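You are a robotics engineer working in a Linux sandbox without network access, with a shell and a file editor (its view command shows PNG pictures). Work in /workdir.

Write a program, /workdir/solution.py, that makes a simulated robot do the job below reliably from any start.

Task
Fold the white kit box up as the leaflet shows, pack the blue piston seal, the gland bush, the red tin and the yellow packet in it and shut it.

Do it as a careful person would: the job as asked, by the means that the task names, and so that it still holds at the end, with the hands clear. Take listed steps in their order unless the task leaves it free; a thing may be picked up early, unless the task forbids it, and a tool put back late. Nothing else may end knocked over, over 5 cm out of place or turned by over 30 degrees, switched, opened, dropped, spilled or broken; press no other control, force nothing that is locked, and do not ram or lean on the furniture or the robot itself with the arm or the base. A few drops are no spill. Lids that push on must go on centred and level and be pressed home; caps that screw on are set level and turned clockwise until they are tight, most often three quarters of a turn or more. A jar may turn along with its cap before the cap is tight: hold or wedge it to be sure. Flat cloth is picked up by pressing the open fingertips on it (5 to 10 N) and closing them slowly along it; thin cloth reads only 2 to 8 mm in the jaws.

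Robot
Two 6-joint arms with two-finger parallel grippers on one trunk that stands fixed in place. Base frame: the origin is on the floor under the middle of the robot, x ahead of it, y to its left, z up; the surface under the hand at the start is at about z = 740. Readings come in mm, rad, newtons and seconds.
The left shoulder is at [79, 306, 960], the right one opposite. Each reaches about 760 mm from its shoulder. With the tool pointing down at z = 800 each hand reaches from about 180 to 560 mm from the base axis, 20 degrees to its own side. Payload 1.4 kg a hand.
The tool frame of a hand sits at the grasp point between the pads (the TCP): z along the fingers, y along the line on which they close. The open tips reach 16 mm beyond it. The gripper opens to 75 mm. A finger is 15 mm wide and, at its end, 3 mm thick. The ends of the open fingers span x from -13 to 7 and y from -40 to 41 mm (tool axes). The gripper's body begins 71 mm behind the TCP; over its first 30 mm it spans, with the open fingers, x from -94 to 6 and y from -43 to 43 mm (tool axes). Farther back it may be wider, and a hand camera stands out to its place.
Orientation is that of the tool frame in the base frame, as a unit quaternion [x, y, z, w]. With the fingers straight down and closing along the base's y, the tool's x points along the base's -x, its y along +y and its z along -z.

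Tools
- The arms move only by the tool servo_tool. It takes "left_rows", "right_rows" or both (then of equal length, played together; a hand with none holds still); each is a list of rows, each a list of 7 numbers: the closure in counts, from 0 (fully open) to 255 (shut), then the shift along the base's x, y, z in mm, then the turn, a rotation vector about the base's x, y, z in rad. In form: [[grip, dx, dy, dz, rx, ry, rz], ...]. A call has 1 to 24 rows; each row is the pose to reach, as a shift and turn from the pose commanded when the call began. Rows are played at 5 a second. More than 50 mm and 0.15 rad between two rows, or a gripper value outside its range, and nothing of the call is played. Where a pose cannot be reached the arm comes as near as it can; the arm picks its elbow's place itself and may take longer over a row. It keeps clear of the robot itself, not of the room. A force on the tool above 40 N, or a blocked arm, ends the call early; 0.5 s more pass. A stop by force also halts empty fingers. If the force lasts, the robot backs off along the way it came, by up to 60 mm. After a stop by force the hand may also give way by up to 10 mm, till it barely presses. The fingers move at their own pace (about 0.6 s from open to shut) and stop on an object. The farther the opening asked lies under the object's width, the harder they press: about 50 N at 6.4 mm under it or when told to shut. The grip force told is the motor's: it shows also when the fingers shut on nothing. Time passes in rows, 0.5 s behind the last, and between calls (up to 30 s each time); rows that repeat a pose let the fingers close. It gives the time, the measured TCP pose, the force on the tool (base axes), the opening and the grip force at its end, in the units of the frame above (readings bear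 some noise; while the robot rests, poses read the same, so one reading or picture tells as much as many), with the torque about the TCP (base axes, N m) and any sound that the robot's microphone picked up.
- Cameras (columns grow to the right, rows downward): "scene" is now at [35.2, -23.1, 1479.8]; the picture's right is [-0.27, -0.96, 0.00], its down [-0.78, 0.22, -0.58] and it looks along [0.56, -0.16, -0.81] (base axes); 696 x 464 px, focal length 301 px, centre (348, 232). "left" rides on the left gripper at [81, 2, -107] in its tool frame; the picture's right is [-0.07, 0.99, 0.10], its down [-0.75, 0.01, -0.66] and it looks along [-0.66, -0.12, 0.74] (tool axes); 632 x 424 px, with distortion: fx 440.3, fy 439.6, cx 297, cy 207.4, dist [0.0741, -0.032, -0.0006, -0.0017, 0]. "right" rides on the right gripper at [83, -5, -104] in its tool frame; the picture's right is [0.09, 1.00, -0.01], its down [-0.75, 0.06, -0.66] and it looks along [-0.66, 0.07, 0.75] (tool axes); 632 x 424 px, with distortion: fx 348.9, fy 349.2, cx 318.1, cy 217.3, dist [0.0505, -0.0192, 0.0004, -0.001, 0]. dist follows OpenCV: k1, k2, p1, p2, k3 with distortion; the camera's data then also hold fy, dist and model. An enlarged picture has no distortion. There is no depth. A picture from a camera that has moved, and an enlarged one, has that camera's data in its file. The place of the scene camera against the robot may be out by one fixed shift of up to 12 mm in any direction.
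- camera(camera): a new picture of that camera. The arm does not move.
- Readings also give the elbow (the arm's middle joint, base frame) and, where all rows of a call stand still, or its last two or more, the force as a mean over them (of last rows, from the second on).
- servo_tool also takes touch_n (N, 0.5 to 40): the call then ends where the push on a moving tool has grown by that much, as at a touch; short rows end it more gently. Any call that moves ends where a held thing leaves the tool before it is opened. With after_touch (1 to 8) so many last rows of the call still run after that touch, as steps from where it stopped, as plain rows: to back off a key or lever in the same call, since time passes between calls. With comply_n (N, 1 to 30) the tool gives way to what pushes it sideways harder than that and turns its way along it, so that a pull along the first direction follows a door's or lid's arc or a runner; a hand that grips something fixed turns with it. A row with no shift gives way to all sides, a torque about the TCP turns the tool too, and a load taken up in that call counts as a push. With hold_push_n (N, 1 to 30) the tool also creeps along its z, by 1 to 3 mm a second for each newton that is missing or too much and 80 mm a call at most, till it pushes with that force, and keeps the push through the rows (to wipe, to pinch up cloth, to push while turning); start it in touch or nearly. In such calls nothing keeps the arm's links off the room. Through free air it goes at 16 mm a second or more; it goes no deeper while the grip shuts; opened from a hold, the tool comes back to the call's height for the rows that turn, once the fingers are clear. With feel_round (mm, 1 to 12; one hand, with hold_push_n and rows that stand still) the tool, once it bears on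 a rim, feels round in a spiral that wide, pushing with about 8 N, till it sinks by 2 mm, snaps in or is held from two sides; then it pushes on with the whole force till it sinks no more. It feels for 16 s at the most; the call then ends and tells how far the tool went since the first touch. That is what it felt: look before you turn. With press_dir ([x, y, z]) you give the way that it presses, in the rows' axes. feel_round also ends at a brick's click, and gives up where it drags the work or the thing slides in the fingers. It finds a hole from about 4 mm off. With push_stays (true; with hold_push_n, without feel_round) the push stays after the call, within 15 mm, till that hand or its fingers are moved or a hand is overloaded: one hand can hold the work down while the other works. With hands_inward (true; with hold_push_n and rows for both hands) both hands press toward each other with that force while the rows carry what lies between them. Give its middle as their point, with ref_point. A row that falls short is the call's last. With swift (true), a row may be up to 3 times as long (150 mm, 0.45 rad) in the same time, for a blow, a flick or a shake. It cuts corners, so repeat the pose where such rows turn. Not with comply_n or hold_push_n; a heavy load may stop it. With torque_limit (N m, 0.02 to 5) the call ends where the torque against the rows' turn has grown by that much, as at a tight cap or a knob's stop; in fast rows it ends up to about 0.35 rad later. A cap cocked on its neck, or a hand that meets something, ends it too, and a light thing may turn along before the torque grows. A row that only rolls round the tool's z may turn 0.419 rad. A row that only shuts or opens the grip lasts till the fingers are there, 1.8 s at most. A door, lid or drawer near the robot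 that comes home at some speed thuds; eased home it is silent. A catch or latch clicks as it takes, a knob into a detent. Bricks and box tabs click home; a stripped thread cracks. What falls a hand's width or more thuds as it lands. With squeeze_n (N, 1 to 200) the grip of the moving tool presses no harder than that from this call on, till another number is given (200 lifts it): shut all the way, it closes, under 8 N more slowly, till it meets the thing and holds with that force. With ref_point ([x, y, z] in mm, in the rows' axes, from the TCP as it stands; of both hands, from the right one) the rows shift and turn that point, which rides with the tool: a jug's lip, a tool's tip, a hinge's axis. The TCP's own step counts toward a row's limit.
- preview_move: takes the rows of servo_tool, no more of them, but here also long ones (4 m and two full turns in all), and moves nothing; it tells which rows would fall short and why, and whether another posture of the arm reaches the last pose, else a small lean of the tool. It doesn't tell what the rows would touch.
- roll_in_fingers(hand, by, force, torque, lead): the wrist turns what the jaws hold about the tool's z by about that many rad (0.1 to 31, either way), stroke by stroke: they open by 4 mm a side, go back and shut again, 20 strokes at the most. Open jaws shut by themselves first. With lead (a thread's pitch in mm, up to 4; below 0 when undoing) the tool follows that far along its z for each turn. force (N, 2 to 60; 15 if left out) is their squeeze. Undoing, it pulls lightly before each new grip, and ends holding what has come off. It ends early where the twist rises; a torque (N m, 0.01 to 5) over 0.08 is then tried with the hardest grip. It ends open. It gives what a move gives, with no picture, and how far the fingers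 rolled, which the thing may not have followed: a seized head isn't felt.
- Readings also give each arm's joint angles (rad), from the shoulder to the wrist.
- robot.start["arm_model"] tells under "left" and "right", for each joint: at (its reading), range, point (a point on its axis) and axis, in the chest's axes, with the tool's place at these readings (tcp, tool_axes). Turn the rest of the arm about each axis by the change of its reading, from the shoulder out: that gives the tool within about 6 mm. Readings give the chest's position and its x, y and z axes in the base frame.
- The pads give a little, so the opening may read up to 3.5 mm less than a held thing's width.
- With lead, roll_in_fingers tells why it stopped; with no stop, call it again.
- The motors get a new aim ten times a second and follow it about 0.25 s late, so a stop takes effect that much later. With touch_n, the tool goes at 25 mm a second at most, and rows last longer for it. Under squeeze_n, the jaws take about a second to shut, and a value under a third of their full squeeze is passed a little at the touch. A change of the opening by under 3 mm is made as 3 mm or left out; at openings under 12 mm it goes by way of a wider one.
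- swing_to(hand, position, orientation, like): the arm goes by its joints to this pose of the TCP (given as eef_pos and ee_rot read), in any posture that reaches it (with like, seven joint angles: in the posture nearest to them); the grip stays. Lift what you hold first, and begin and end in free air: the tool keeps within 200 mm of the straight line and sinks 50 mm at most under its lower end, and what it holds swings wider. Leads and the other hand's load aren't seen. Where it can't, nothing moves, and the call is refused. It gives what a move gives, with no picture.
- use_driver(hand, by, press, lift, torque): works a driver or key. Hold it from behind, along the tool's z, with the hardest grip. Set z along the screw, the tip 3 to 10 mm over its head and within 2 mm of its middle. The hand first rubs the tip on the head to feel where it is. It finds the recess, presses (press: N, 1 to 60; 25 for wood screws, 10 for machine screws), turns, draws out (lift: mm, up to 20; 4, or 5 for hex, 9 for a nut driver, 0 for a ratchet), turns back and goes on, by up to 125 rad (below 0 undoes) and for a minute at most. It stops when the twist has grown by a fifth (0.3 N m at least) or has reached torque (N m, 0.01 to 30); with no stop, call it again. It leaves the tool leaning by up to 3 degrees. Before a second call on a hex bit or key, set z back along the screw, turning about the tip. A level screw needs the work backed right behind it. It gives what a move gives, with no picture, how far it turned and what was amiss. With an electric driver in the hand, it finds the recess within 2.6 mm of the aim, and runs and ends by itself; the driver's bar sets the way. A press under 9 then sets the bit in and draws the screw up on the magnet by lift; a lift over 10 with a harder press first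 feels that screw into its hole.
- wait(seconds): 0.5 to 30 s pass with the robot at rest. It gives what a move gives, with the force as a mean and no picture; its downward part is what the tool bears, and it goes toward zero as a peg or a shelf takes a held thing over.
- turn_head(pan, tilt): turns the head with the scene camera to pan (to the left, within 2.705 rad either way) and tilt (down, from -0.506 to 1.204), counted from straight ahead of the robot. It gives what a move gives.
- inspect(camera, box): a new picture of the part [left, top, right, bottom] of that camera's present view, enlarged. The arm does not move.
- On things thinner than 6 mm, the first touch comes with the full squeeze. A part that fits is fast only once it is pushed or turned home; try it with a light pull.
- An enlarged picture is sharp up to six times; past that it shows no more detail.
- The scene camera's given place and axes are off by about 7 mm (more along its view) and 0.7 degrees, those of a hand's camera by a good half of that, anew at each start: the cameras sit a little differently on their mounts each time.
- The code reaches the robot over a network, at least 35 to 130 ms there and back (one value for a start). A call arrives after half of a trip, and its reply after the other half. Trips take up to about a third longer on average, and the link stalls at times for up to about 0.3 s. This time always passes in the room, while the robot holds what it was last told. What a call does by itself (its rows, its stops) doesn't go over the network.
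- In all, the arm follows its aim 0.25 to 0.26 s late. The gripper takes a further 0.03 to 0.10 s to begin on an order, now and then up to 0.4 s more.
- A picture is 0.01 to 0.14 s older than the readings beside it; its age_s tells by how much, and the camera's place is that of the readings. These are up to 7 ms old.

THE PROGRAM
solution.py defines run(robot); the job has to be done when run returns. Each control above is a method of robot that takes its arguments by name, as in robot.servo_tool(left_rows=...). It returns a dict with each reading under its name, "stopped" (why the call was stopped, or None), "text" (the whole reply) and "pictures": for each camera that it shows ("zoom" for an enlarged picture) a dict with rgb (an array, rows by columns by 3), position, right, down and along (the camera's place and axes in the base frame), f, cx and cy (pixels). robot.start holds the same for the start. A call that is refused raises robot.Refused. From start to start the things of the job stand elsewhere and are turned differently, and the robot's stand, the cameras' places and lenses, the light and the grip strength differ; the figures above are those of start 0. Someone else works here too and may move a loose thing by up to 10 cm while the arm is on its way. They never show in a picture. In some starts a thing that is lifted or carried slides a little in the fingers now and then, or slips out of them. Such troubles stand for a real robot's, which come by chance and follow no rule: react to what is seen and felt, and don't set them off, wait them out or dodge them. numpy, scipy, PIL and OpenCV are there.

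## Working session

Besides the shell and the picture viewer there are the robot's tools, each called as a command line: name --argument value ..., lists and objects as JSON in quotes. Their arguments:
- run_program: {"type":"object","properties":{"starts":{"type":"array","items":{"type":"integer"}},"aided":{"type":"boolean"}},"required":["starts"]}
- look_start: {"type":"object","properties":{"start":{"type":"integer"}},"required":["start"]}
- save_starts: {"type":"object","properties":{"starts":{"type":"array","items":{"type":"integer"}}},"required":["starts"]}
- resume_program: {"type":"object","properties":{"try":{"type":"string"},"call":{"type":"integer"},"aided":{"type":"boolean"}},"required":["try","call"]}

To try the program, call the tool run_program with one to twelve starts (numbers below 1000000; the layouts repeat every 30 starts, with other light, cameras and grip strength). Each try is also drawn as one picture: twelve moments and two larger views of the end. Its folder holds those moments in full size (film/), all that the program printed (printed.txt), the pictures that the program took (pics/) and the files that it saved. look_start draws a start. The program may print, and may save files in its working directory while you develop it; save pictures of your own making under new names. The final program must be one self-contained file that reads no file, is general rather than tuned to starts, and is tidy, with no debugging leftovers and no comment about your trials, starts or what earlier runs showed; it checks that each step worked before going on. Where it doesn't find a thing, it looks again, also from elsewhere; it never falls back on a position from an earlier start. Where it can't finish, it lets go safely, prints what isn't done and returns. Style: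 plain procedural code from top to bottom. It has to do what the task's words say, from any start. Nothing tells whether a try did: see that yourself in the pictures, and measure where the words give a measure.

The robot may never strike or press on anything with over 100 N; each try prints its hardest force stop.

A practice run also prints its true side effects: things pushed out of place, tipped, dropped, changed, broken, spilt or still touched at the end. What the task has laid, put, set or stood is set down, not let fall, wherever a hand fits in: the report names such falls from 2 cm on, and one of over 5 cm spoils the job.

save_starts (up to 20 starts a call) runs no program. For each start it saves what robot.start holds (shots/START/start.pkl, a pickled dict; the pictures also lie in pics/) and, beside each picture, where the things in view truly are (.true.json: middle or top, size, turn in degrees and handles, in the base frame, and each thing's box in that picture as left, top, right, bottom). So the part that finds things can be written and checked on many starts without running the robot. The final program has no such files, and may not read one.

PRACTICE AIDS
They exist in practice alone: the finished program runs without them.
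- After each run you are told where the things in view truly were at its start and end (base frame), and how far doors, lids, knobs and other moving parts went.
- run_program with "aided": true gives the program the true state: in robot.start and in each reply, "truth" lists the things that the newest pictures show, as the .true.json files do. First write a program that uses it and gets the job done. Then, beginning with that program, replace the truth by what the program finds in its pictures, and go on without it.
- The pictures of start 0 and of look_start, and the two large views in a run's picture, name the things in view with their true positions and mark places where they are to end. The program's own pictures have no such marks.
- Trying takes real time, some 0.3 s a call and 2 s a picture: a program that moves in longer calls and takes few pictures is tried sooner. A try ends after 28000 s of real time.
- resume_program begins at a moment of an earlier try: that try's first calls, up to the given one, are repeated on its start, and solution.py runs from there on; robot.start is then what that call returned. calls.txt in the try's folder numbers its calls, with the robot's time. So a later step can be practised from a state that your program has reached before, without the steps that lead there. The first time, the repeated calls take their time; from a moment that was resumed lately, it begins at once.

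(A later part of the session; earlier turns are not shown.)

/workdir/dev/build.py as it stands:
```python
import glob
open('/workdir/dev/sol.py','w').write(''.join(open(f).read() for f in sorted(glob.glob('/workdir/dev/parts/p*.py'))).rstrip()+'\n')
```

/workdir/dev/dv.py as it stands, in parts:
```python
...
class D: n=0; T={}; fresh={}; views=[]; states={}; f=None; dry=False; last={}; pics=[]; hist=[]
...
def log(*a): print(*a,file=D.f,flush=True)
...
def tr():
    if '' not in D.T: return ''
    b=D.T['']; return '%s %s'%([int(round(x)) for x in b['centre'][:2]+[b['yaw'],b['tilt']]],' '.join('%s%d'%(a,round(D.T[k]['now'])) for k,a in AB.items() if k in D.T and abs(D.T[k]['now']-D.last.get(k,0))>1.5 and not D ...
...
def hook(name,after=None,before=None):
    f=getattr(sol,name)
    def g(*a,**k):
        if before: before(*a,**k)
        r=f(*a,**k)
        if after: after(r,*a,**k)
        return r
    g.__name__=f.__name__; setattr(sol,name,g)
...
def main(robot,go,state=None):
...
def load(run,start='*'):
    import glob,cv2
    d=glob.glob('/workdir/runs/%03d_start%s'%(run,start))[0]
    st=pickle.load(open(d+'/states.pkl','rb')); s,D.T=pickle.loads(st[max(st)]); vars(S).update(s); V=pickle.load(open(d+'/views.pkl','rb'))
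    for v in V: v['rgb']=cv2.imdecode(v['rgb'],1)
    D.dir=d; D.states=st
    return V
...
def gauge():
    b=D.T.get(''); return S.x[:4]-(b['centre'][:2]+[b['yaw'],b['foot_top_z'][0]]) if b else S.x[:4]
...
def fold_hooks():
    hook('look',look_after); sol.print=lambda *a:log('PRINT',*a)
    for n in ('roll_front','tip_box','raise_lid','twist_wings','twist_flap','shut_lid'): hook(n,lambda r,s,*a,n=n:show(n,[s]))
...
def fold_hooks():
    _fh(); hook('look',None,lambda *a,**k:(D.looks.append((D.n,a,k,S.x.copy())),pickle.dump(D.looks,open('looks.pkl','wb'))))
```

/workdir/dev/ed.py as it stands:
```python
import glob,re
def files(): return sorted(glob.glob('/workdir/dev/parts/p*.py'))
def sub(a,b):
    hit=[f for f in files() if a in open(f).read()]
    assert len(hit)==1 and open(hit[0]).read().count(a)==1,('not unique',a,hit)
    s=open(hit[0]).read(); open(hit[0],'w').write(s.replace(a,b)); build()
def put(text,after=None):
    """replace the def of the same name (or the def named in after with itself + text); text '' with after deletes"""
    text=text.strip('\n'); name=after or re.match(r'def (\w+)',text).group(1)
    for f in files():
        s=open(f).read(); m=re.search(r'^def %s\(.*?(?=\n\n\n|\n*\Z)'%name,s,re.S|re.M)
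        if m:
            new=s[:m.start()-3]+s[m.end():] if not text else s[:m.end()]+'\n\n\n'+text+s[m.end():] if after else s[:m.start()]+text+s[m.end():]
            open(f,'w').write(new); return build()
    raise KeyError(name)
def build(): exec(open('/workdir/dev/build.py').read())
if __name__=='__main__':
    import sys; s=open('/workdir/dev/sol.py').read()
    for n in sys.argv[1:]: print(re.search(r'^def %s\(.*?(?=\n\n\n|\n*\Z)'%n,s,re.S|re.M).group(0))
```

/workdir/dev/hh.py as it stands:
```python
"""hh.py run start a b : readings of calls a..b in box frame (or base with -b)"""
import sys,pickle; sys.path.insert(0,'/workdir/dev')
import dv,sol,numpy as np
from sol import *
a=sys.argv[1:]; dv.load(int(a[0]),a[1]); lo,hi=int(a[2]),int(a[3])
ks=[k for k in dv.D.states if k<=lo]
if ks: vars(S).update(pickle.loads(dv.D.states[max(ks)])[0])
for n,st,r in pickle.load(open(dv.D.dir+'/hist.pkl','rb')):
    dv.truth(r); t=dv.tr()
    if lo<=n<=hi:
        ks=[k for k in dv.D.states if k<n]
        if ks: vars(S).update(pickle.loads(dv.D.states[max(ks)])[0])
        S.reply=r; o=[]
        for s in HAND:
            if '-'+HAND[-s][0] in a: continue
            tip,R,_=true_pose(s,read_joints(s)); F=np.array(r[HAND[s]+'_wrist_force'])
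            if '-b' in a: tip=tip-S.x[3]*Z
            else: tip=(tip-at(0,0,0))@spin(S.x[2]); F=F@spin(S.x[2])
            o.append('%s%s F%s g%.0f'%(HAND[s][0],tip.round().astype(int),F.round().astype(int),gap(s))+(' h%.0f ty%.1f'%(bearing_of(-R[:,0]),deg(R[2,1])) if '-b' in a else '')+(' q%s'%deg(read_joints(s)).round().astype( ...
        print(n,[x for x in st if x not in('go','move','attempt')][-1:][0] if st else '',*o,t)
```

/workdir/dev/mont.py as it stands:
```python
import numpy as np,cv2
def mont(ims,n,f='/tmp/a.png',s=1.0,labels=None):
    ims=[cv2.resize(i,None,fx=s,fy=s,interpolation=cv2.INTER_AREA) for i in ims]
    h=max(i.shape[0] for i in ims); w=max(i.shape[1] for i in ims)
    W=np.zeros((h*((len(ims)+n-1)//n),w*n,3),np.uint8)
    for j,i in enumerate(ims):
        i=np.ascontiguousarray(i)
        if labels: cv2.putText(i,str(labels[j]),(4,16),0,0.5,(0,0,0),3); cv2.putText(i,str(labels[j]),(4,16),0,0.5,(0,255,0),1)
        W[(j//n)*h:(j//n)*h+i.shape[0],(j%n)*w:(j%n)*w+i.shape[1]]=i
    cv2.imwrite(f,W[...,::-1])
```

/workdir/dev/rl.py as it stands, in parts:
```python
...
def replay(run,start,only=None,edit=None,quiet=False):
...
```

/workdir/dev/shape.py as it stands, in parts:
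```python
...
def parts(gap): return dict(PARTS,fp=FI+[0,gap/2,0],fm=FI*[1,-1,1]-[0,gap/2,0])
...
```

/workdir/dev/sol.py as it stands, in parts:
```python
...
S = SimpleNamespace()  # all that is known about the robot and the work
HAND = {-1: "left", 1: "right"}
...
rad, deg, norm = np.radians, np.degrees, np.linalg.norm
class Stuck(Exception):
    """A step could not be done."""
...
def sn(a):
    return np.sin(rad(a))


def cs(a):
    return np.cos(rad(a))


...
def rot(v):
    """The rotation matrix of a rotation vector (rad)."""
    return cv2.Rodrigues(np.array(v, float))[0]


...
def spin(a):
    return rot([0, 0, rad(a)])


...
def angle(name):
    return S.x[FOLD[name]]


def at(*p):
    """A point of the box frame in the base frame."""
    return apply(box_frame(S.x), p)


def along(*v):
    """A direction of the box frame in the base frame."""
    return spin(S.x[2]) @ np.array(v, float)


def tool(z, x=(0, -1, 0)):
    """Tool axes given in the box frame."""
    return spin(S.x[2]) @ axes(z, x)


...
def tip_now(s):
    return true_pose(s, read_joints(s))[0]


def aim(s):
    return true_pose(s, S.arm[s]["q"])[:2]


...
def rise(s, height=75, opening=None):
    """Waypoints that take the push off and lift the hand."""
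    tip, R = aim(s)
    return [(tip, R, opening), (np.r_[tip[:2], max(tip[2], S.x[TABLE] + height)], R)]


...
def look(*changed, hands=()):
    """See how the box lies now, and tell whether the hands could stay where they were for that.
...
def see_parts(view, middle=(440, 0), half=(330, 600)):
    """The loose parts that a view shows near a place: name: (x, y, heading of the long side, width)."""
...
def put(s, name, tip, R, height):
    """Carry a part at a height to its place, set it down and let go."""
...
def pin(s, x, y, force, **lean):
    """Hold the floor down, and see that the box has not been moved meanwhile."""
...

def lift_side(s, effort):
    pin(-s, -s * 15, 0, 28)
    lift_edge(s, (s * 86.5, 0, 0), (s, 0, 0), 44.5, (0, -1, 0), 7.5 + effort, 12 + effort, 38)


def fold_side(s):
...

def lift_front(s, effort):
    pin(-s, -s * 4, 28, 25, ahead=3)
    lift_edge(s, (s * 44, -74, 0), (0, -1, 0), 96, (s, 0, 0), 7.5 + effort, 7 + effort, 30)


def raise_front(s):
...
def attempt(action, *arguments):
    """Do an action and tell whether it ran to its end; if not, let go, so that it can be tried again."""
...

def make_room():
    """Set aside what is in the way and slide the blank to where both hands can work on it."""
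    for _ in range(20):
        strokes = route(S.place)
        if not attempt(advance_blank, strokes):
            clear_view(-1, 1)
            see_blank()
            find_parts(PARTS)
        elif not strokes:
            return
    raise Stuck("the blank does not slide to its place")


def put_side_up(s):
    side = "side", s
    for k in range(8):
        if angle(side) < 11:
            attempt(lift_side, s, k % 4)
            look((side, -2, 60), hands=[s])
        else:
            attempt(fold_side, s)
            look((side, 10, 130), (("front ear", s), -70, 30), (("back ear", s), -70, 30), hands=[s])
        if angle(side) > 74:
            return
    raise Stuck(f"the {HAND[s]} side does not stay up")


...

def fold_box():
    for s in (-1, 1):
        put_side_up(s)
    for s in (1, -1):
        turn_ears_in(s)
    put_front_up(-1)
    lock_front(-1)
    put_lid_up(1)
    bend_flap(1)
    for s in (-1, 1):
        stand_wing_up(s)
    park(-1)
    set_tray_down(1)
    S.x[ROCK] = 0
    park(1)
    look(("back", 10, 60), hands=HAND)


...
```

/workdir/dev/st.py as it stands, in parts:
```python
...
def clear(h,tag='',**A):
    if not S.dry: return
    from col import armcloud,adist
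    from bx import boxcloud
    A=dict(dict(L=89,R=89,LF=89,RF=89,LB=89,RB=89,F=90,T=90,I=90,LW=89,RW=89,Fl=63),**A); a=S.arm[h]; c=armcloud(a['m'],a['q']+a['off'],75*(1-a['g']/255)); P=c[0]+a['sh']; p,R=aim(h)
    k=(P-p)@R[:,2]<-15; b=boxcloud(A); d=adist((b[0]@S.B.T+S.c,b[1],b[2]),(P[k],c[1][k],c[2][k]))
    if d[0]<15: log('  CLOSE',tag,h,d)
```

```bash
cd /workdir && cat > /tmp/e.py <<'E'
import sys; sys.path.insert(0,'/workdir/dev')
from ed import *
put('''
def lift_edge(s, crease, out, length, R, inward, top):
    """Break a crease: slide an open finger along the table against the panel's cut edge, and wipe that upward."""
    out = along(*out)
    edge = at(*crease) + out * length - 22 * R[:, 1] * np.sign(R[:, 1] @ out)
    path = rise(s) + [(edge + 12 * out + 75 * Z, R, 44)] if norm((aim(s)[0] - edge)[:2]) > 40 else []
    go(s, *path, *[(edge + 11 * out + z * Z, R, 44) for z in (20, 12, 6)], (edge + 7 * out, R),
       (edge + 7 * out, R, 44, -3 * Z))
    go(s, (edge, R, 44, -3 * Z - (inward + 3) * out))
    origin, fold, upward = np.r_[tip_now(s)[:2], edge[2] + 2] - length * out, 0, 4
    for _ in range(16):
        Q = rot(np.cross(out, Z) * rad(fold))
        go(s, (origin + length * Q @ out, R, 44, Q @ (upward * Z - inward * cs(fold) * out)), ramp=8)
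        way = tip_now(s) - origin
        before, fold = fold, deg(np.arctan2(way[2], way @ out))
        upward += 1.5 * (fold < before + 4)
        if fold > top or norm(way) < length - 12:
            break
    tip = tip_now(s)
    go(s, (tip + 5 * out, R), (edge + 20 * out + (tip[2] - edge[2] + 8) * Z, R), ramp=6)
''')
put('''
def lift_side(s, effort):
    pin(-s, -s * 15, 0, 26, out=42, ahead=8, turn=10)
    lift_edge(s, (s * 86.5, 0, 0), (s, 0, 0), 44.5, tool([-s * sn(9), 0, -cs(9)]), 6 + effort, 38)
''')
put('''
def lift_front(s, effort):
    pin(-s, -s * 15, -108, 26, out=38, ahead=-18, turn=30)
    lift_edge(s, (s * 42, -119, 0), (0, -1, 0), 51.5, tool([-s * sn(15), sn(9), -cs(15)], [s, 0, 0]), 5 + effort, 48)
''')
E
python3 /tmp/e.py; cat > solution.py <<'E'
import sys; sys.path.insert(0,'/workdir/dev')
import sol,dv,time
from dv import *
from sol import at,Z
def run(robot): main(robot,go,('075_start14',117))
def go():
    fold_hooks(); o=[]
    def rec(r,s,*p,**k):
        if len(p[-1])>3 and p[-1][2]==44:
            b=D.T['']; o.append('%s:%s'%((p[-1][3]@sol.spin(S.x[2])).round().astype(int).tolist(),'/'.join('%.0f'%D.T[n]['now'] for n in D.w)))
    hook('go',rec)
    D.w=['front wall','wall top','inner wall']
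    sol.attempt(sol.lift_front,-1,0); log(*o,tr()); o.clear()
    sol.look(('top',-2,60),hands=[-1])
    for s,n in((-1,'left side'),(1,'right side')):
        D.w=[n]; sol.attempt(sol.lift_side,s,0); log(*o,tr()); o.clear()
E
```

```text
(no output)
```

resume_program --try "075_start14" --call 117 --aided true

```text
start 14: the program ran to its end; ended at 218 s after 59 calls; force stops 0; side effects: sk box is still touched; picture: runs/078_start14/film.png
truly, at the start (base frame, mm): white kit box middle [331.0, 111.0, 741.0], turned -123.0 degrees; blue piston seal middle [339.0, -203.0, 749.0], turned 74.0 degrees; white kit box inside top [332.0, 110.0, 743.0], turned -123.0 degrees; gland bush middle [321.0, 300.0, 749.0], turned 29.0 degrees; red tin middle [272.0, -127.0, 749.0], turned 7.0 degrees; yellow packet middle [195.0, 356.0, 750.0], turned -120.0 degrees; white kit box right side middle [271.0, 19.0, 741.0], turned to 0.0 degrees (shut 90.0, open 0.0); white kit box right back ear middle [352.0, -33.0, 741.0], turned to 0.0 degrees (shut 90.0, open 0.0); white kit box right front ear middle [188.0, 73.0, 741.0], turned to -0.0 degrees (shut 90.0, open 0.0); white kit box back wall middle [412.0, 58.0, 742.0], turned to 0.0 degrees (shut 90.0, open 0.0); white kit box right lid wing middle [437.0, -76.0, 741.0], turned to 0.0 degrees (shut 90.0, open 0.0); white kit box front wall middle [249.0, 164.0, 741.0], turned to 0.0 degrees (shut 90.0, open 0.0); white kit box left front ear middle [306.0, 256.0, 741.0], turned to -0.0 degrees (shut 90.0, open 0.0); white kit box wall top middle [228.0, 178.0, 741.0], turned to 0.0 degrees (shut 90.0, open 0.0); white kit box lid middle [489.0, 9.0, 741.0], turned to -0.0 degrees (shut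 90.0, open 0.0); white kit box inner wall middle [206.0, 191.0, 741.0], turned to 0.0 degrees (shut 90.0, open 0.0)
truly, at the end (base frame, mm): white kit box middle [439.0, -5.0, 741.0], turned -95.0 degrees; blue piston seal middle [342.0, -268.0, 749.0], turned 63.0 degrees; white kit box inside top [441.0, -5.0, 743.0], turned -95.0 degrees; gland bush middle [321.0, 300.0, 749.0], turned 29.0 degrees; red tin middle [347.0, -359.0, 749.0], turned -75.0 degrees; yellow packet middle [195.0, 356.0, 750.0], turned -120.0 degrees; white kit box right side middle [429.0, -113.0, 744.0], turned to 5.3 degrees (shut 90.0, open 0.0); white kit box left side middle [449.0, 104.0, 742.0], turned to 1.3 degrees (shut 90.0, open 0.0); white kit box front wall middle [343.0, 4.0, 742.0], turned to 0.1 degrees (shut 90.0, open 0.0); white kit box back wall middle [535.0, -13.0, 741.0], turned to 0.0 degrees (shut 90.0, open 0.0); white kit box right front ear middle [330.0, -104.0, 744.0], turned to 0.0 degrees (shut 90.0, open 0.0); white kit box right back ear middle [525.0, -121.0, 744.0], turned to 0.1 degrees (shut 90.0, open 0.0); white kit box wall top middle [317.0, 6.0, 742.0], turned to 0.5 degrees (shut 90.0, open 0.0); white kit box left front ear middle [350.0, 113.0, 742.0], turned to 0.0 degrees (shut 90.0, open 0.0); white kit box left back ear middle [544.0, 95.0, 742.0], turned to 0.0 degrees (shut 90.0, open 0.0); white kit box inner wall middle [291.0, 9.0, 742.0], turned to -0.3 degrees (shut 90.0, open 0.0)
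truly, parts that move: white kit box right side turns from 90 (shut) to 0 (open) degrees: 0 at the start, 0 to 18.6 on the way, 5.3 at the end; white kit box right back ear turns from 90 (shut) to 0 (open) degrees: 0 at the start, 0 to 0.1 on the way, 0.1 at the end; white kit box right front ear turns from 90 (shut) to 0 (open) degrees: -0 at the start, -0 to -0 on the way, 0 at the end; white kit box back wall turns from 90 (shut) to 0 (open) degrees: 0 at the start, 0 to 0 on the way, 0 at the end; white kit box right lid wing turns from 90 (shut) to 0 (open) degrees: 0 at the start, 0 to 0 on the way, 0 at the end; white kit box front wall turns from 90 (shut) to 0 (open) degrees: 0 at the start, -0.1 to 0.1 on the way, 0.1 at the end; white kit box left front ear turns from 90 (shut) to 0 (open) degrees: -0 at the start, -0 to -0 on the way, 0 at the end; white kit box wall top turns from 90 (shut) to 0 (open) degrees: 0 at the start, 0 to 5.9 on the way, 0.5 at the end
```

```bash
cd /workdir && cat runs/078_start14/log.txt | tr -d ',' | cut -c1-600
```

```text
120 look t172 0.94 [-5.2 10.8  1.1]
[0 0 -3]:-0/0/0 [0 8 -3]:-0/0/0 [0 5 4]:-0/1/0 [0 6 3]:-0/6/5 [0 6 2]:-0/0/-0 [439 -6 -95 0] 
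134 look t181 0.95 [-5.2 10.8  1.1] T0/0
139 look t190 0.95 [-5.6 11.3  1. ]
[0 0 -3]:0 [9 0 -3]:0 [6 0 4]:4 [6 0 3]:4 [7 0 5]:7 [7 0 6]:15 [8 0 5]:1 [439 -6 -95 0] 
160 look t208 0.94 [-5.7 11.2  1. ]
[0 0 -3]:0 [-9 0 -3]:-0 [-6 0 4]:0 [-6 0 5]:3 [-7 0 6]:12 [-7 0 5]:19 [-8 0 4]:5 [439 -5 -95 0] R5
176 end real67 t218 [439 -5 -95 0] 
```

```bash
cd /workdir && python3 dev/hh.py 78 14 121 132 -l | cut -c1-100; python3 dev/hh.py 78 14 140 156 -l| cut -c1-100;  python3 dev/hh.py 78 14 161 176 -r| cut -c1-100
```

```text
122 lift_edge l[ -43 -160    8] F[-2 -3 12] g44 [439, -6, -95, 0] 
124 lift_edge l[ -46 -155    9] F[ -3 -13  13] g45 [439, -6, -95, 0] 
126 lift_edge l[ -40 -145   13] F[ 1 -2 -2] g44 [439, -6, -95, 0] 
128 lift_edge l[ -41 -144   22] F[ 0 -5 -3] g44 [439, -6, -95, 0] T6 I5
130 lift_edge l[ -34 -120   40] F[ 0 -1  0] g44 [439, -6, -95, 0] T0 I0
132 lift_edge l[ -45 -170   46] F[ 0  2 -1] g44 [439, -6, -95, 0] 
141 lift_edge l[-119   -1    4] F[-1  1  9] g44 [439, -6, -95, 0] 
143 lift_edge l[-105    0    6] F[-11  -5   5] g45 [439, -6, -95, 0] 
145 lift_edge l[-106    1   10] F[-8 -4 -1] g44 [439, -6, -95, 0] L4
147 lift_edge l[-105    1   11] F[-8  1 -2] g44 [439, -6, -95, 0] 
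149 lift_edge l[-105    1   14] F[-8  0 -3] g45 [439, -6, -95, 0] L7
151 lift_edge l[-104    1   20] F[-8  1 -3] g45 [439, -6, -95, 0] L15
153 lift_edge l[-61   0  39] F[ 0  0 -1] g44 [439, -6, -95, 0] L1
155 lift_edge l[-130   -2   46] F[0 3 0] g44 [439, -6, -95, 0] 
162 lift_edge r[118  -3   4] F[ 2 -3  4] g44 [439, -6, -95, 0] 
164 lift_edge r[103  -2   6] F[8 1 4] g45 [439, -5, -95, 0] 
166 lift_edge r[104  -1   7] F[8 0 0] g45 [439, -5, -95, 0] 
168 lift_edge r[103  -1  10] F[ 7 -1 -1] g45 [439, -5, -95, 0] R3
170 lift_edge r[102  -1  17] F[ 9 -1 -4] g45 [439, -5, -95, 0] R12
172 lift_edge r[100  -1  22] F[ 9  1 -2] g45 [439, -5, -95, 0] R19
174 lift_edge r[64  2 37] F[-2  0 -2] g44 [439, -5, -95, 0] R5
176 lift_edge r[129   0  46] F[-2  3  0] g44 [439, -5, -95, 0] 
```

```bash
cd /workdir && python3 - <<'E'
import sys; sys.path.insert(0,'/workdir/dev')
from ed import *
sub("upward * Z - inward * cs(fold) * out","upward * Z - inward * out")
sub("-3 * Z - (inward + 3) * out","-3 * Z - inward * out")
sub("6 + effort, 38","10 + effort, 38"); sub("5 + effort, 48","10 + effort, 48")
E
```

```text
(no output)
```

resume_program --try "075_start14" --call 117 --aided true

```text
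start 14: the program ran to its end; ended at 224 s after 69 calls; force stops 0; side effects: sk box is still touched; picture: runs/079_start14/film.png
truly, at the start (base frame, mm): white kit box middle [331.0, 111.0, 741.0], turned -123.0 degrees; blue piston seal middle [339.0, -203.0, 749.0], turned 74.0 degrees; white kit box inside top [332.0, 110.0, 743.0], turned -123.0 degrees; gland bush middle [321.0, 300.0, 749.0], turned 29.0 degrees; red tin middle [272.0, -127.0, 749.0], turned 7.0 degrees; yellow packet middle [195.0, 356.0, 750.0], turned -120.0 degrees; white kit box right side middle [271.0, 19.0, 741.0], turned to 0.0 degrees (shut 90.0, open 0.0); white kit box right back ear middle [352.0, -33.0, 741.0], turned to 0.0 degrees (shut 90.0, open 0.0); white kit box right front ear middle [188.0, 73.0, 741.0], turned to -0.0 degrees (shut 90.0, open 0.0); white kit box back wall middle [412.0, 58.0, 742.0], turned to 0.0 degrees (shut 90.0, open 0.0); white kit box right lid wing middle [437.0, -76.0, 741.0], turned to 0.0 degrees (shut 90.0, open 0.0); white kit box front wall middle [249.0, 164.0, 741.0], turned to 0.0 degrees (shut 90.0, open 0.0); white kit box left front ear middle [306.0, 256.0, 741.0], turned to -0.0 degrees (shut 90.0, open 0.0); white kit box wall top middle [228.0, 178.0, 741.0], turned to 0.0 degrees (shut 90.0, open 0.0); white kit box lid middle [489.0, 9.0, 741.0], turned to -0.0 degrees (shut 90.0, open 0.0); white kit box inner wall middle [206.0, 191.0, 741.0], turned to 0.0 degrees (shut 90.0, open 0.0)
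truly, at the end (base frame, mm): white kit box middle [446.0, -15.0, 741.0], turned -100.0 degrees; blue piston seal middle [342.0, -268.0, 749.0], turned 63.0 degrees; white kit box inside top [448.0, -15.0, 743.0], turned -100.0 degrees; gland bush middle [321.0, 300.0, 749.0], turned 29.0 degrees; red tin middle [347.0, -359.0, 749.0], turned -75.0 degrees; yellow packet middle [195.0, 356.0, 750.0], turned -120.0 degrees; white kit box right side middle [426.0, -122.0, 741.0], turned to -0.0 degrees (shut 90.0, open 0.0); white kit box left side middle [466.0, 92.0, 743.0], turned to 3.6 degrees (shut 90.0, open 0.0); white kit box front wall middle [351.0, 3.0, 742.0], turned to 0.1 degrees (shut 90.0, open 0.0); white kit box back wall middle [541.0, -33.0, 742.0], turned to 0.0 degrees (shut 90.0, open 0.0); white kit box right front ear middle [329.0, -104.0, 742.0], turned to 0.0 degrees (shut 90.0, open 0.0); white kit box right back ear middle [521.0, -140.0, 742.0], turned to 0.1 degrees (shut 90.0, open 0.0); white kit box wall top middle [325.0, 7.0, 742.0], turned to 2.4 degrees (shut 90.0, open 0.0); white kit box left front ear middle [368.0, 110.0, 743.0], turned to 0.0 degrees (shut 90.0, open 0.0); white kit box left back ear middle [560.0, 75.0, 743.0], turned to 0.0 degrees (shut 90.0, open 0.0); white kit box inner wall middle [300.0, 12.0, 742.0], turned to -1.3 degrees (shut 90.0, open 0.0)
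truly, parts that move: white kit box right side turns from 90 (shut) to 0 (open) degrees: 0 at the start, 0 to 4.4 on the way, -0 at the end; white kit box right back ear turns from 90 (shut) to 0 (open) degrees: 0 at the start, 0 to 0.1 on the way, 0.1 at the end; white kit box right front ear turns from 90 (shut) to 0 (open) degrees: -0 at the start, -0 to -0 on the way, 0 at the end; white kit box back wall turns from 90 (shut) to 0 (open) degrees: 0 at the start, 0 to 0 on the way, 0 at the end; white kit box right lid wing turns from 90 (shut) to 0 (open) degrees: 0 at the start, 0 to 0 on the way, 0 at the end; white kit box front wall turns from 90 (shut) to 0 (open) degrees: 0 at the start, -0.1 to 0.1 on the way, 0.1 at the end; white kit box left front ear turns from 90 (shut) to 0 (open) degrees: -0 at the start, -0 to -0 on the way, 0 at the end; white kit box wall top turns from 90 (shut) to 0 (open) degrees: 0 at the start, 0 to 17.6 on the way, 2.4 at the end
```

```bash
cd /workdir && grep -v look runs/079_start14/log.txt | tr -d ',' | cut -c1-600;  python3 dev/hh.py 79 14 121 140 -l | cut -c1-100
```

```text
[0 0 -3]:-0/0/0 [0 10 -3]:-0/0/-0 [0 10 4]:-0/0/-0 [0 10 3]:-0/2/2 [0 11 1]:-0/6/5 [0 11 0]:-0/8/8 [0 11 -1]:-0/11/11 [0 11 -2]:-0/14/13 [0 10 -3]:-0/15/14 [0 11 -2]:-0/18/14 [0 11 -3]:-0/2/-1 [446 -17 -100 0] T2
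[0 0 -3]:0 [10 0 -3]:-0 [10 0 4]:7 [11 0 2]:10 [11 0 1]:11 [11 0 3]:13 [12 0 4]:19 [12 0 2]:4 [445 -19 -101 0] L4
[0 0 -3]:0 [-10 0 -3]:0 [-10 0 4]:3 [-10 0 3]:4 [-11 0 4]:-0 [446 -15 -100 0] 
186 end real74 t224 [446 -15 -100 0] 
122 lift_edge l[ -43 -160    8] F[-3 -4 12] g44 [439, -6, -95, 0] 
124 lift_edge l[ -47 -142   10] F[ -2 -11   9] g45 [440, -7, -95, 0] 
126 lift_edge l[ -48 -140   12] F[ -2 -12   4] g45 [440, -7, -96, 0] 
128 lift_edge l[ -50 -134   17] F[-2 -9 -3] g45 [443, -12, -98, 0] T2 I2
130 lift_edge l[ -50 -132   21] F[-1 -8 -2] g45 [444, -14, -99, 0] T6 I5
132 lift_edge l[ -51 -131   26] F[ 1 -9 -2] g45 [445, -15, -99, 0] T8 I8
134 lift_edge l[ -51 -129   30] F[ 0 -8 -1] g45 [445, -15, -99, 0] T11 I11
136 lift_edge l[ -51 -127   33] F[ -1 -10   0] g45 [445, -15, -99, 0] T14 I13
138 lift_edge l[ -51 -127   35] F[ -1 -11   0] g45 [445, -15, -99, 0] 
140 lift_edge l[ -52 -123   38] F[ 0 -8 -1] g45 [446, -17, -100, 0] T18
```

```bash
cd /workdir && python3 - <<'E'
import sys; sys.path.insert(0,'/workdir/dev')
from ed import *
put('''
def lift_side(s, inward):
    pin(-s, -s * 15, 0, 26, out=42, ahead=8, turn=10)
    lift_edge(s, (s * 86.5, 0, 0), (s, 0, 0), 44.5, tool([-s * sn(9), 0, -cs(9)]), inward, 38)
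''')
put('''
def lift_front(s, inward):
    pin(-s, -s * 22, -108, 26, out=40, ahead=-22, turn=30)
    lift_edge(s, (s * 15, -119, 0), (0, -1, 0), 48.5, tool([-s * sn(20), sn(9), -cs(20)], [s, 0, 0]), inward, 50)
''')
put('''
def crease_front(s):
    """Break the front wall's upper crease while the blank is flat, so that the wall will roll over there."""
    for inward in (8, 6, 10) * 4:
        attempt(lift_front, s, inward)
        go(s, *rise(s), (at(s * 135, -115, 75), tool(-Z, [s, -.2, 0]), 75))
        look(("top", -2, 60), hands=[s])
        if angle("top") > 11:
            return
    raise Stuck("the front wall does not bend")
''',after='make_room')
sub('''    for k in range(8):
        if angle(side) < 11:
            attempt(lift_side, s, k % 4)''','''    for inward in (8, 6, 10) * 4:
        if angle(side) < 11:
            attempt(lift_side, s, inward)''')
sub('''def fold_box():
''','''def fold_box():
    crease_front(-1)
''')
E
cat > solution.py <<'E'
import sys; sys.path.insert(0,'/workdir/dev')
import sol,dv,time
from dv import *
from sol import at,Z
def run(robot): main(robot,go,('075_start14',117))
def go():
    fold_hooks(); lift_hooks()
    sol.crease_front(-1); sol.put_side_up(-1); sol.put_side_up(1)
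E
cat >> dev/dv.py <<'E'
def lift_hooks():
    o=[]
    def rec(r,s,*p,**k):
        if len(p[-1])>3 and p[-1][2]==44: o.append('/'.join('%.0f'%D.T[n]['now'] for n in D.w if n in D.T))
    def pre(s,crease,*a): D.w=['wall top','inner wall'] if crease[1] else [sol.HAND[s]+' side']; o.clear()
    hook('go',rec); hook('lift_edge',lambda r,*a:log('LIFT',a[-2],*o[2:]),pre)
E
```

```text
(no output)
```

resume_program --try "075_start14" --call 117 --aided true

```text
start 14: the program ran to its end; ended at 327 s after 253 calls; force stops 0; side effects: sk box is still touched; picture: runs/080_start14/film.png
truly, at the start (base frame, mm): white kit box middle [331.0, 111.0, 741.0], turned -123.0 degrees; blue piston seal middle [339.0, -203.0, 749.0], turned 74.0 degrees; white kit box inside top [332.0, 110.0, 743.0], turned -123.0 degrees; gland bush middle [321.0, 300.0, 749.0], turned 29.0 degrees; red tin middle [272.0, -127.0, 749.0], turned 7.0 degrees; yellow packet middle [195.0, 356.0, 750.0], turned -120.0 degrees; white kit box right side middle [271.0, 19.0, 741.0], turned to 0.0 degrees (shut 90.0, open 0.0); white kit box right back ear middle [352.0, -33.0, 741.0], turned to 0.0 degrees (shut 90.0, open 0.0); white kit box right front ear middle [188.0, 73.0, 741.0], turned to -0.0 degrees (shut 90.0, open 0.0); white kit box back wall middle [412.0, 58.0, 742.0], turned to 0.0 degrees (shut 90.0, open 0.0); white kit box right lid wing middle [437.0, -76.0, 741.0], turned to 0.0 degrees (shut 90.0, open 0.0); white kit box front wall middle [249.0, 164.0, 741.0], turned to 0.0 degrees (shut 90.0, open 0.0); white kit box left front ear middle [306.0, 256.0, 741.0], turned to -0.0 degrees (shut 90.0, open 0.0); white kit box wall top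 middle [228.0, 178.0, 741.0], turned to 0.0 degrees (shut 90.0, open 0.0); white kit box lid middle [489.0, 9.0, 741.0], turned to -0.0 degrees (shut 90.0, open 0.0); white kit box inner wall middle [206.0, 191.0, 741.0], turned to 0.0 degrees (shut 90.0, open 0.0)
truly, at the end (base frame, mm): white kit box middle [447.0, -14.0, 741.0], turned -100.0 degrees; blue piston seal middle [342.0, -268.0, 749.0], turned 63.0 degrees; white kit box inside top [449.0, -15.0, 743.0], turned -100.0 degrees; gland bush middle [321.0, 300.0, 749.0], turned 29.0 degrees; red tin middle [347.0, -359.0, 749.0], turned -75.0 degrees; yellow packet middle [195.0, 356.0, 750.0], turned -120.0 degrees; white kit box left side middle [462.0, 72.0, 764.0], turned to 86.9 degrees (shut 90.0, open 0.0); white kit box front wall middle [352.0, 3.0, 742.0], turned to 0.0 degrees (shut 90.0, open 0.0); white kit box back wall middle [542.0, -31.0, 741.0], turned to 0.0 degrees (shut 90.0, open 0.0); white kit box right side middle [432.0, -100.0, 764.0], turned to 89.9 degrees (shut 90.0, open 0.0); white kit box left front ear middle [373.0, 105.0, 763.0], turned to -35.9 degrees (shut 90.0, open 0.0); white kit box wall top middle [327.0, 7.0, 744.0], turned to 35.1 degrees (shut 90.0, open 0.0); white kit box left back ear middle [555.0, 71.0, 763.0], turned to -35.9 degrees (shut 90.0, open 0.0); white kit box inner wall middle [307.0, 11.0, 759.0], turned to 0.9 degrees (shut 90.0, open 0.0); white kit box right front ear middle [337.0, -101.0, 764.0], turned to -39.0 degrees (shut 90.0, open 0.0); white kit box right back ear middle [518.0, -131.0, 764.0], turned to -39.1 degrees (shut 90.0, open 0.0)
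truly, parts that move: white kit box right side turns from 90 (shut) to 0 (open) degrees: 0 at the start, 0 to 161.2 on the way, 89.9 at the end; white kit box right back ear turns from 90 (shut) to 0 (open) degrees: 0 at the start, -78.9 to 0.1 on the way, -39.1 at the end; white kit box right front ear turns from 90 (shut) to 0 (open) degrees: -0 at the start, -78.9 to -0 on the way, -39 at the end; white kit box back wall turns from 90 (shut) to 0 (open) degrees: 0 at the start, 0 to 0 on the way, 0 at the end; white kit box right lid wing turns from 90 (shut) to 0 (open) degrees: 0 at the start, 0 to 0 on the way, 0 at the end; white kit box front wall turns from 90 (shut) to 0 (open) degrees: 0 at the start, -0.1 to 0 on the way, 0 at the end; white kit box left front ear turns from 90 (shut) to 0 (open) degrees: -0 at the start, -72.1 to -0 on the way, -35.9 at the end; white kit box wall top turns from 90 (shut) to 0 (open) degrees: 0 at the start, 0 to 64.7 on the way, 35.1 at the end
```

```bash
cd /workdir && cat runs/080_start14/log.txt | tr -d ',' | cut -c1-200
```

```text
120 look t172 0.94 [-5.3 10.8  1.1]
LIFT 8 0/-0 7/6 1/0
136 look t183 0.95 [-5.7 11.3  0.8] T1/1
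LIFT 6 0/-0 6/5 11/9 0/-0
154 look t194 0.94 [-5.6 11.1  0.8] T0/0
LIFT 10 0/-0 1/-0 2/2 5/5 9/9 13/12 18/14 22/14 25/14
182 look t210 0.95 [-5.1 10.7  1.2] T5/7
LIFT 8 7/-1 8/0 12/3 16/6 21/10 25/12 31/14 58/14
208 look t225 0.93 [-5.7 11.6  1.1] T36/36
211 look t231 0.85 [-5.3 11.   0.9]
LIFT 8 0 8 13 18 18 24 6
233 look t245 0.95 [-5.2 10.8  0.9] L5/6
LIFT 6 14 20 25 27 32 40 49
255 look t255 0.92 [-5.2 11.6  0.8] L21/21
289 look t275 0.90 [-5.7 11.3  0.7] L87/87 LF-37/-36 LB-35/-36
294 look t285 0.92 [-5.5 10.9  0.8]
LIFT 8 0 6 13 16 20 21 9
316 look t298 0.90 [-5.6 11.3  0.9] R8/9
LIFT 6 16 20 25 28 35 43
336 look t307 0.88 [-5.7 11.4  0.9] R17/18
370 look t327 0.84 [-5.7 10.8  1. ] R92/90 RF-40/-39 RB-39/-39
370 end real235 t327 [447 -14 -100 0] L87 R90 LF-36 RF-39 LB-36 RB-39 T35
```

```bash
cd /workdir && for n in 6 25 10 24; do python3 dev/lg.py 75 $n | tr -d '\n' | sed 's/.*LB[0-9/]*; \([0-9]*:T\)/\1/' | sed 's/(the readings[^;]*;//g' | cut -c1-1400; echo; done
```

```text
210:T25/11 I0/8 0.54; 217:F7 T38/12 I0/26; 224:F41 T27/12 I0/15; 238 roll_front t380 [445 -6 -90 0] F91 T56 I122; clickclick; 249:F89 T95/82 I98; 252 tip_box t409 [352 -5 -90 14] T81 I100; 258 raise_lid t425 [356 -5 -90 0] T79 B85 Lid9 RW3; 267 twist_wings t451 [352 -9 -90 0] B34 Lid0 LW55 RW56; 270:B34 LW55 RW56; 279 twist_flap t480 [352 -9 -90 0] B37 Lid4 Fl63; 281:B37 Fl64/?; 285:B32 rock32; 301:LW101/94 rock32; 307:B32 LW101/94 rock32; 323:LW101/94 RW102/93 rock32; 332:B34/? LW101/94 RW102/93; pickg39; 346:LW101/94 RW102/93; pickg49;   NOTE 372 the left forearm leant on something, up to 10 N ; pickg49; 390:LW101/94 RW102/93; pickg37; 412:LW101/94; pickg44; 434:RW102/93; 445:B34 RW102/93; 469 shut_lid t781 [338 -2 -89 0] B88 Lid95 Fl84; 473:B90/? Lid95 LW101/93 RW102/93 0.52;   PRINT The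 box is folded, packed and shut. ; 474 end real1000 t790 [338 -2 -89 0]

163:T19/9 I0/8; 165:T19/9 I0/8 0.54; 172:F14 T38/11 I0/30; 179:F42 T29/11 I0/16; 191lt; 194 roll_front t322 [426 -55 -101 0] F91 T56 I123; clickclick; 205:F89 T99/82 I96; 208 tip_box t352 [343 -20 -90 14] T82 I99; 214 raise_lid t368 [347 -20 -89 0] T80 B87 Lid9 RW4; 223 twist_wings t395 [350 -27 -88 0] B36 Lid0 LW54 RW58; 226:B36 LW54 RW58; 235 twist_flap t425 [351 -28 -88 0] B38 Lid4 Fl63; 237:B38 Fl65/?; 241:B33 rock33;   STOP 252 stopped in row 3 (left hand): the force on the tool passed its limit at 40 N    PRINT fold_wing: stopped in row 3 (left hand): the force on the tool passed its limit at 40 N  the commanded po ; 258:LW90 rock33; 262:B33 rock33; 278:RW103/93 rock33 0.55; 286:B34/? RW103/93; pickg44; 300:RW103/93; pickg50; 322:RW103/93; pickg40; pickg40; 364:RW103/93; pickg46; 386:RW103/93; 398:B35; 422 shut_lid t724 [344 -26 -89 0] B90 Lid93 Fl87; 426:B88/? Lid93 RW103/92;   PRINT The box is folded, packed and shut. ; 427 end real967 t734 [344 -26 -89 0]

== start10 =[329 59 -86]; place [430 0 -90];   15 unsteady 1 0.96 ; =[323 64 -86]; pickg41; D [430 0 -86]; =[431 -3 -82]; T -90 [430 19 -90 ]; =[429 33 -89]; D [430 0 -89]; =[431 -0 -88]; 88:L44; 107:L89 LF-38 LB-38; 115:R3; 120:R39; 139:R90 RF-38 RB-38; 152:R90 RF90 RB89; 166:L90 LF90 LB89;   NOTE 171 left hand out of reach, approached as far as the arm can: row 12 (row 12: the arm would meet the other arm; short by 5.0 mm and 0.017 rad) ; 175:T34/5 I0/32; 177:T34/5 I0/32; 186:F45 T28/6 I0/18 0.51; 200 roll_front t317 [441 -7 -92 0] LF84 F34 T5 I16; 211:LF95/83 F92/34 T99/5 I92/16; 214 tip_box t345 [360 9 -83 0] LF82; 220 raise_lid t360 [342 12 -77 0]; 229 twist_wings t386 [343 12 -77 0];   PRINT Gave up because the box is not to be seen.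 Not done: fold the box, pack the yellow packet, pack the blue piston seal, pack the gland bush, pack  ; 246 end real531 t410 [343 12 -77 0]

== start24 =[450 139 -71]; place [452 30 -90]; pickg39; pickg42; D [475 81 -71]; =[478 83 -68]; T -90 [466 147 -90 ]; =[461 169 -87]; pickg42; pickg42; D [452 30 -87]; =[451 44 -84 ]; D [491 24 -84 ]; =[495 21 -82]; T -90 [494 44 -90 ]; =[495 61 -89]; D [452 30 -89]; =[449 34 -88]; 168:L3; 173:L41; 191:L89 LF-38 LB-38; 199:R3; 204:R46; 222:R90 RF-38 RB-38; 235:R98/90 RF97/90 RB89; 238:R98/90 RF97/90; 249:L90 R98/90 LF90 RF97/90 LB89; 251:R98/90 RF97/90;   NOTE 254 left hand out of reach, approached as far as the arm can: row 10 (row 10: the arm would meet the other arm; short by 8.0 mm and 0.017 rad) ; 258:R98/90 RF97/90 T1;   STOP 259 stopped in row 9 (left hand): the force on the tool passed its limit at 40 N    PRINT lift_front: stopped in row 9 (left hand): the force on the tool passed its limit at 40 N  the commanded p ; 266:R98/90 RF97/90 T1; 268:R98/90 RF97/90;   NOTE 270 left hand out of reach, approached as far as the arm can: row 11 (row 11: the arm would meet the other arm; short by 8.0 mm and 0.017 rad) ; 274:R98/90 RF97/90 T0; 276:R98/90 RF97/90;   STOP 277 stopped in row 9 (left hand): the force on the tool passed its limit at 40 N    PRINT lift_front: stopped in row 9 (left hand): the force on the tool passed its limit at 40 N  the commanded p ; 284:R98/90 RF97/90 T0; 286:R98/90 RF97/90;   STOP 288 stopped in row 13 (left hand): the arm was blocked (hand on somet
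```

```bash
cd /workdir && head -20 runs/075_start3/log.txt | cut -c1-200; python3 dev/hh.py 75 3 14 50 -b -l -q | grep pick | head -12 | cut -c1-140; grep -h "pick" runs/075_start*/log.txt | grep " e\[" | sed 's/.*| //' | tr '\n' ';'
```

```text
4 blank 0.94 [ 429.1  -74.5 -111.4]
5 place [ 430. -120.  -93.] [('y', [4.0, 1.0], 1.8), ('b', [3.0, 4.0], 1.6), ('r', [4.0, 3.0], 1.3), ('g', [-3.0, 2.0], 1.4)]
20 close r [-1.2 -6.3] [135.0, 7.75, 1.11, 0.17, 47.73, 0.79, 1.49]
26 pick t31 [428, -78, -111, 0]  | r e[ 2 -5 -2] F[0 0 1] g45
33 put [ 308.  -336.   141.7] [ 307. -338.   43.]
36 close y [  4.4 -15.6] [180.0, 40.99, 0.81, 0.16, 46.25, 0.97, 1.75]
41 pick t53 [428, -78, -111, 0]  | l e[ 0  0 -1] F[0 0 1] g41
48 put [408.  212.  165.8] [397. 226. 166.]
54 close g [ 11.3 -23.5] [147.99, 22.04, 0.75, 0.4, 48.1, 0.8, 2.06]
PRINT advance_blank: a finger has landed on the gland bush
65 blank 0.96 [ 427.9  -80.3 -111.8]
66 place [ 430. -120.  -93.] [('y', [6.0, -4.0], 1.4), ('b', [-0.0, -2.0], 1.0), ('r', [1.0, -3.0], 1.3), ('g', [-2.0, -7.0], 1.3)]
69 close g [  9.5 -10.7] [146.31, 22.04, 0.75, 0.3, 47.5, 0.82, 2.27]
PRINT advance_blank: a finger has landed on the gland bush
79 blank 0.97 [ 428.   -80.2 -111.8]
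80 place [ 430. -120.  -93.] [('y', [6.0, -4.0], 1.4), ('b', [-0.0, -2.0], 1.0), ('r', [1.0, -3.0], 1.2), ('g', [-2.0, -6.0], 1.7)]
83 close g [ 10.9 -11.4] [153.43, 22.02, 0.75, 0.44, 47.52, 0.8, 1.89]
PRINT advance_blank: a finger has landed on the gland bush
93 blank 0.96 [ 428.   -80.1 -111.8]
94 place [ 430. -120.  -93.] [('y', [6.0, -4.0], 1.4), ('b', [-0.0, -2.0], 1.0), ('r', [1.0, -3.0], 1.2), ('g', [-3.0, -5.0], 1.4)]
22 pick l[328 332 118] F[-2  1  0] g75 h0 ty0.1 q[ -7  18 112  57  93  -6] [428, -78, -111, 0] 
24 pick l[328 332 118] F[-2 -2 -1] g75 h0 ty0.1 q[ -7  18 112  57  93  -6] [428, -78, -111, 0] 
25 pick l[328 332 118] F[-2  0 -1] g75 h0 ty0.1 q[ -7  18 112  57  93  -6] [428, -78, -111, 0] 
26 pick l[328 332 118] F[-3  0  0] g75 h0 ty0.1 q[ -7  18 112  57  93  -6] [428, -78, -111, 0] 
38 pick l[446 117  28] F[ 2 -1  1] g75 h0 ty0.1 q[24 45 92 36 99 24] [428, -78, -111, 0] 
39 pick l[445 117   6] F[-1  2 10] g75 h0 ty0.1 q[24 47 93 32 99 24] [428, -78, -111, 0] 
40 pick l[443 118   6] F[ 0  0 -2] g75 h0 ty0.3 q[24 47 93 33 99 24] [428, -78, -111, 0] 
41 pick l[447 116  16] F[ 0  1 -2] g41 h0 ty0.1 q[24 46 93 34 99 24] [428, -78, -111, 0] 
r e[-2  3 -1] F[ 0 -1  1] g39;l e[-1  1 -1] F[0 0 1] g48;l e[-1 -1 -1] F[0 0 1] g48;l e[3 0 2] F[0 0 0] g40;r e[ 0 -2 -2] F[0 0 0] g41;r e[ 0 -2 -1] F[0 0 1] g48;r e[-1  0  0] F[0 0 0] g46;r e[ 3 -5 -1] F[-1  0  0] g38;r e[ 1 -3 -2] F[0 0 0] g39;l e[-3 -2 -4] F[0 0 0] g42;l e[-2 -7 -6] F[0 0 2] g42;l e[ 1 -4 -2] F[0 0 1] g42;r e[ 3 -4 -2] F[0 0 1] g44;r e[-1 -1 -1] F[0 0 1] g44;l e[ 1 -3 -1] F[0 0 0] g50;r e[ 0 -1 -1] F[-1  1  1] g40;r e[-1 -3 -2] F[0 0 1] g40;l e[-1 -3 -1] F[0 0 1] g46;r e[ 2 -5 -2] F[0 0 1] g45;l e[ 0  0 -1] F[0 0 1] g41;r e[ 0 -2  0] F[0 0 0] g44;r e[ 0 -3 -3] F[0 0 1] g38;r e[-2  1  1] F[0 0 0] g39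;l e[-1  1 -2] F[0 0 1] g49;l e[0 1 1] F[0 0 0] g49;l e[0 0 0] F[0 0 0] g37;r e[ 0 -2 -2] F[0 0 1] g44;
```

```bash
cd /workdir && python3 dev/hh.py 75 3 49 61 -b -l -q | cut -c1-140; python3 - <<'E'
import sys,pickle; sys.path.insert(0,'/workdir/dev')
import dv,sol,numpy as np
from dv import *
for n in (3,0,6,10,14,24,25,18):
    dv.load(75,n); o=[]
    H=pickle.load(open(D.dir+'/hist.pkl','rb'))
    if n==3: print(D.T['gland bush'],S.parts['gland bush'],gauge())
    prev=None
    for k,st,r in H:
        if 'pick' in st:
            S.reply=r; z=min((sol.tip_now(s)-S.x[3]*sol.Z for s in sol.HAND),key=lambda t:t[2])
            if prev==k-1 and z[2]<o[-1][2]: o[-1]=z
            elif prev!=k-1: o.append(z)
            prev=k
    print(n,[x.round().astype(int).tolist() for x in o[:8]])
E
```

```text
49 look_closely l[412 213  74] F[-1  0 -1] g55 h-14 ty-0.3 q[ 13  27 110  34  92  -1] [428, -78, -111, 0] 
50 travel l[439 146 107] F[-4  2 -1] g75 h-22 ty-0.3 q[21 49 66 71 92 -1] [428, -78, -111, 0] 
52 look_closely l[439 146 107] F[-3  2 -1] g75 h-22 ty-0.3 q[21 49 66 71 92 -1] [428, -78, -111, 0] 
53 travel l[435 134 110] F[2 0 0] g75 h-24 ty-0.3 q[22 49 65 72 92 -2] [428, -78, -111, 0] 
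55 travel l[653  40  54] F[-4  2  2] g75 h-9 ty0.1 q[ 24  80  26  42 103  12] [428, -78, -111, 0] 
56 pick l[652  40  28] F[-4  2  1] g75 h-9 ty0.0 q[ 25  80  31  37 103  12] [428, -78, -111, 0] 
57 settle l[656  38  30] F[-5  2  0] g75 h-9 ty0.0 q[ 25  84  24  40 103  13] [428, -78, -111, 0] 
58 pick l[657  37  24] F[-7  5 16] g75 h-8 ty-0.5 q[ 24  82  28  37 103  12] [428, -78, -111, 0] 
59 let_go l[656  36  87] F[ 3 -1 -2] g75 h-8 ty-0.5 q[ 25  79  22  46 103  12] [428, -78, -111, 0] 
60 make_room l[657  36  93] F[0 1 0] g75 h-8 ty-0.6 q[ 25  79  20  47 103  12] [428, -78, -111, 0] 
61 let_go l[656  37  92] F[ 2 -1  0] g75 h-8 ty-0.5 q[ 25  79  21  47 103  12] [428, -78, -111, 0] 
{'name': 'gland bush', 'centre': [646.0, 59.0, 740.0], 'size': [49.0, 49.0, 19.0], 'yaw': -36.0, 'tilt': 0, 'foot_top_z': [730.0, 749.0]} [643.2  54.6  26.6  35.    0.6   0.6  44.7   0.8   1.5] [ 0.5 -1.5 -0.7  7. ]
3 [[362, -251, -3], [445, 117, 6], [657, 37, 24], [652, 43, 23], [654, 42, 23], [655, 42, 24], [659, 40, 24], [654, 42, 23]]
0 [[263, -310, 3], [380, 131, 2], [368, 191, 3], [594, 189, 3]]
6 [[343, -144, 3], [421, -19, 1], [416, -298, 3], [178, 508, 7], [337, 353, 4], [278, 433, 3], [360, -218, 1]]
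10 [[635, -187, 2]]
14 [[341, -195, 3], [272, -116, 3]]
24 [[540, -84, 1], [640, 18, 1], [518, 337, 3], [362, 314, 6]]
25 [[291, -175, 1], [334, -264, 2], [370, 284, 1], [206, -363, 3], [338, -338, 0], [235, 224, -1]]
18 [[375, -331, 2]]
```

```bash
cd /workdir && cat > /tmp/r1.py <<'E'
import sys; sys.path.insert(0,'/workdir/dev')
from rl import *
def ed(n,a,k): return (("front",20,95),("top",0,100),("inner",0,110)),k
for st,n in((10,211),(6,249),(25,205)): replay(75,st,[n],ed)
import cv2
for st,n in((6,443),(25,396),(6,390)):
    V={v['n']:v for v in dv.load(75,st)}; v=V[n]; S.x=v['fit']
    print({k[:3]:np.r_[(p[:2]-S.x[:2])@sol.spin(S.x[2])[:2,:2],p[-1]].round(1).tolist() for k,p in sol.see_parts(v,S.x[:2],(130,130)).items()})
    cv2.imwrite('/tmp/b%d.png'%n,v['rgb'][...,::-1])
E
python3 /tmp/r1.py; grep -A3 roll_front runs/075_start24/log.txt | cut -c1-200
```

```text
10 211  0.62 [-6.1  2.5  0.2] F31/34 T31/5 I105/16 ; 
6 249  0.67 [-8.2  7.8  0.7] F90/89 T92/82 I99/98 ; 
25 205  0.70 [1.3 2.3 0.3] F90/89 T99/82 I91/96 ; 
{'gla': [-36.5, -29.4, 2.9], 'red': [40.7, -22.6, 0.9], 'yel': [-33.5, 31.5, 1.9], 'blu': [34.4, 26.5, 0.7]}
{'red': [33.0, -27.1, 0.6], 'yel': [-37.0, 19.5, 1.8], 'blu': [31.6, 32.5, 0.9]}
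{'yel': [-33.5, 30.5, 1.9]}
330 roll_front t552 [486, 12, -101, 0] L90 R90 LF90 RF90 LB89 RB89 F90 T71 I110 | l e[-1  1 -4] F[ 0 -1 -2] g9
NOTE 332 heard: click, click
339 look t566 0.55 [1.5 2.  0.5] R98/90 RF97/90 F88/89 T93/88 I96/91
342 tip_box t577 [338, 20, -90, 13] T88 I93 | l e[-8 -9 -2] F[ 2  3 -8] g9
```

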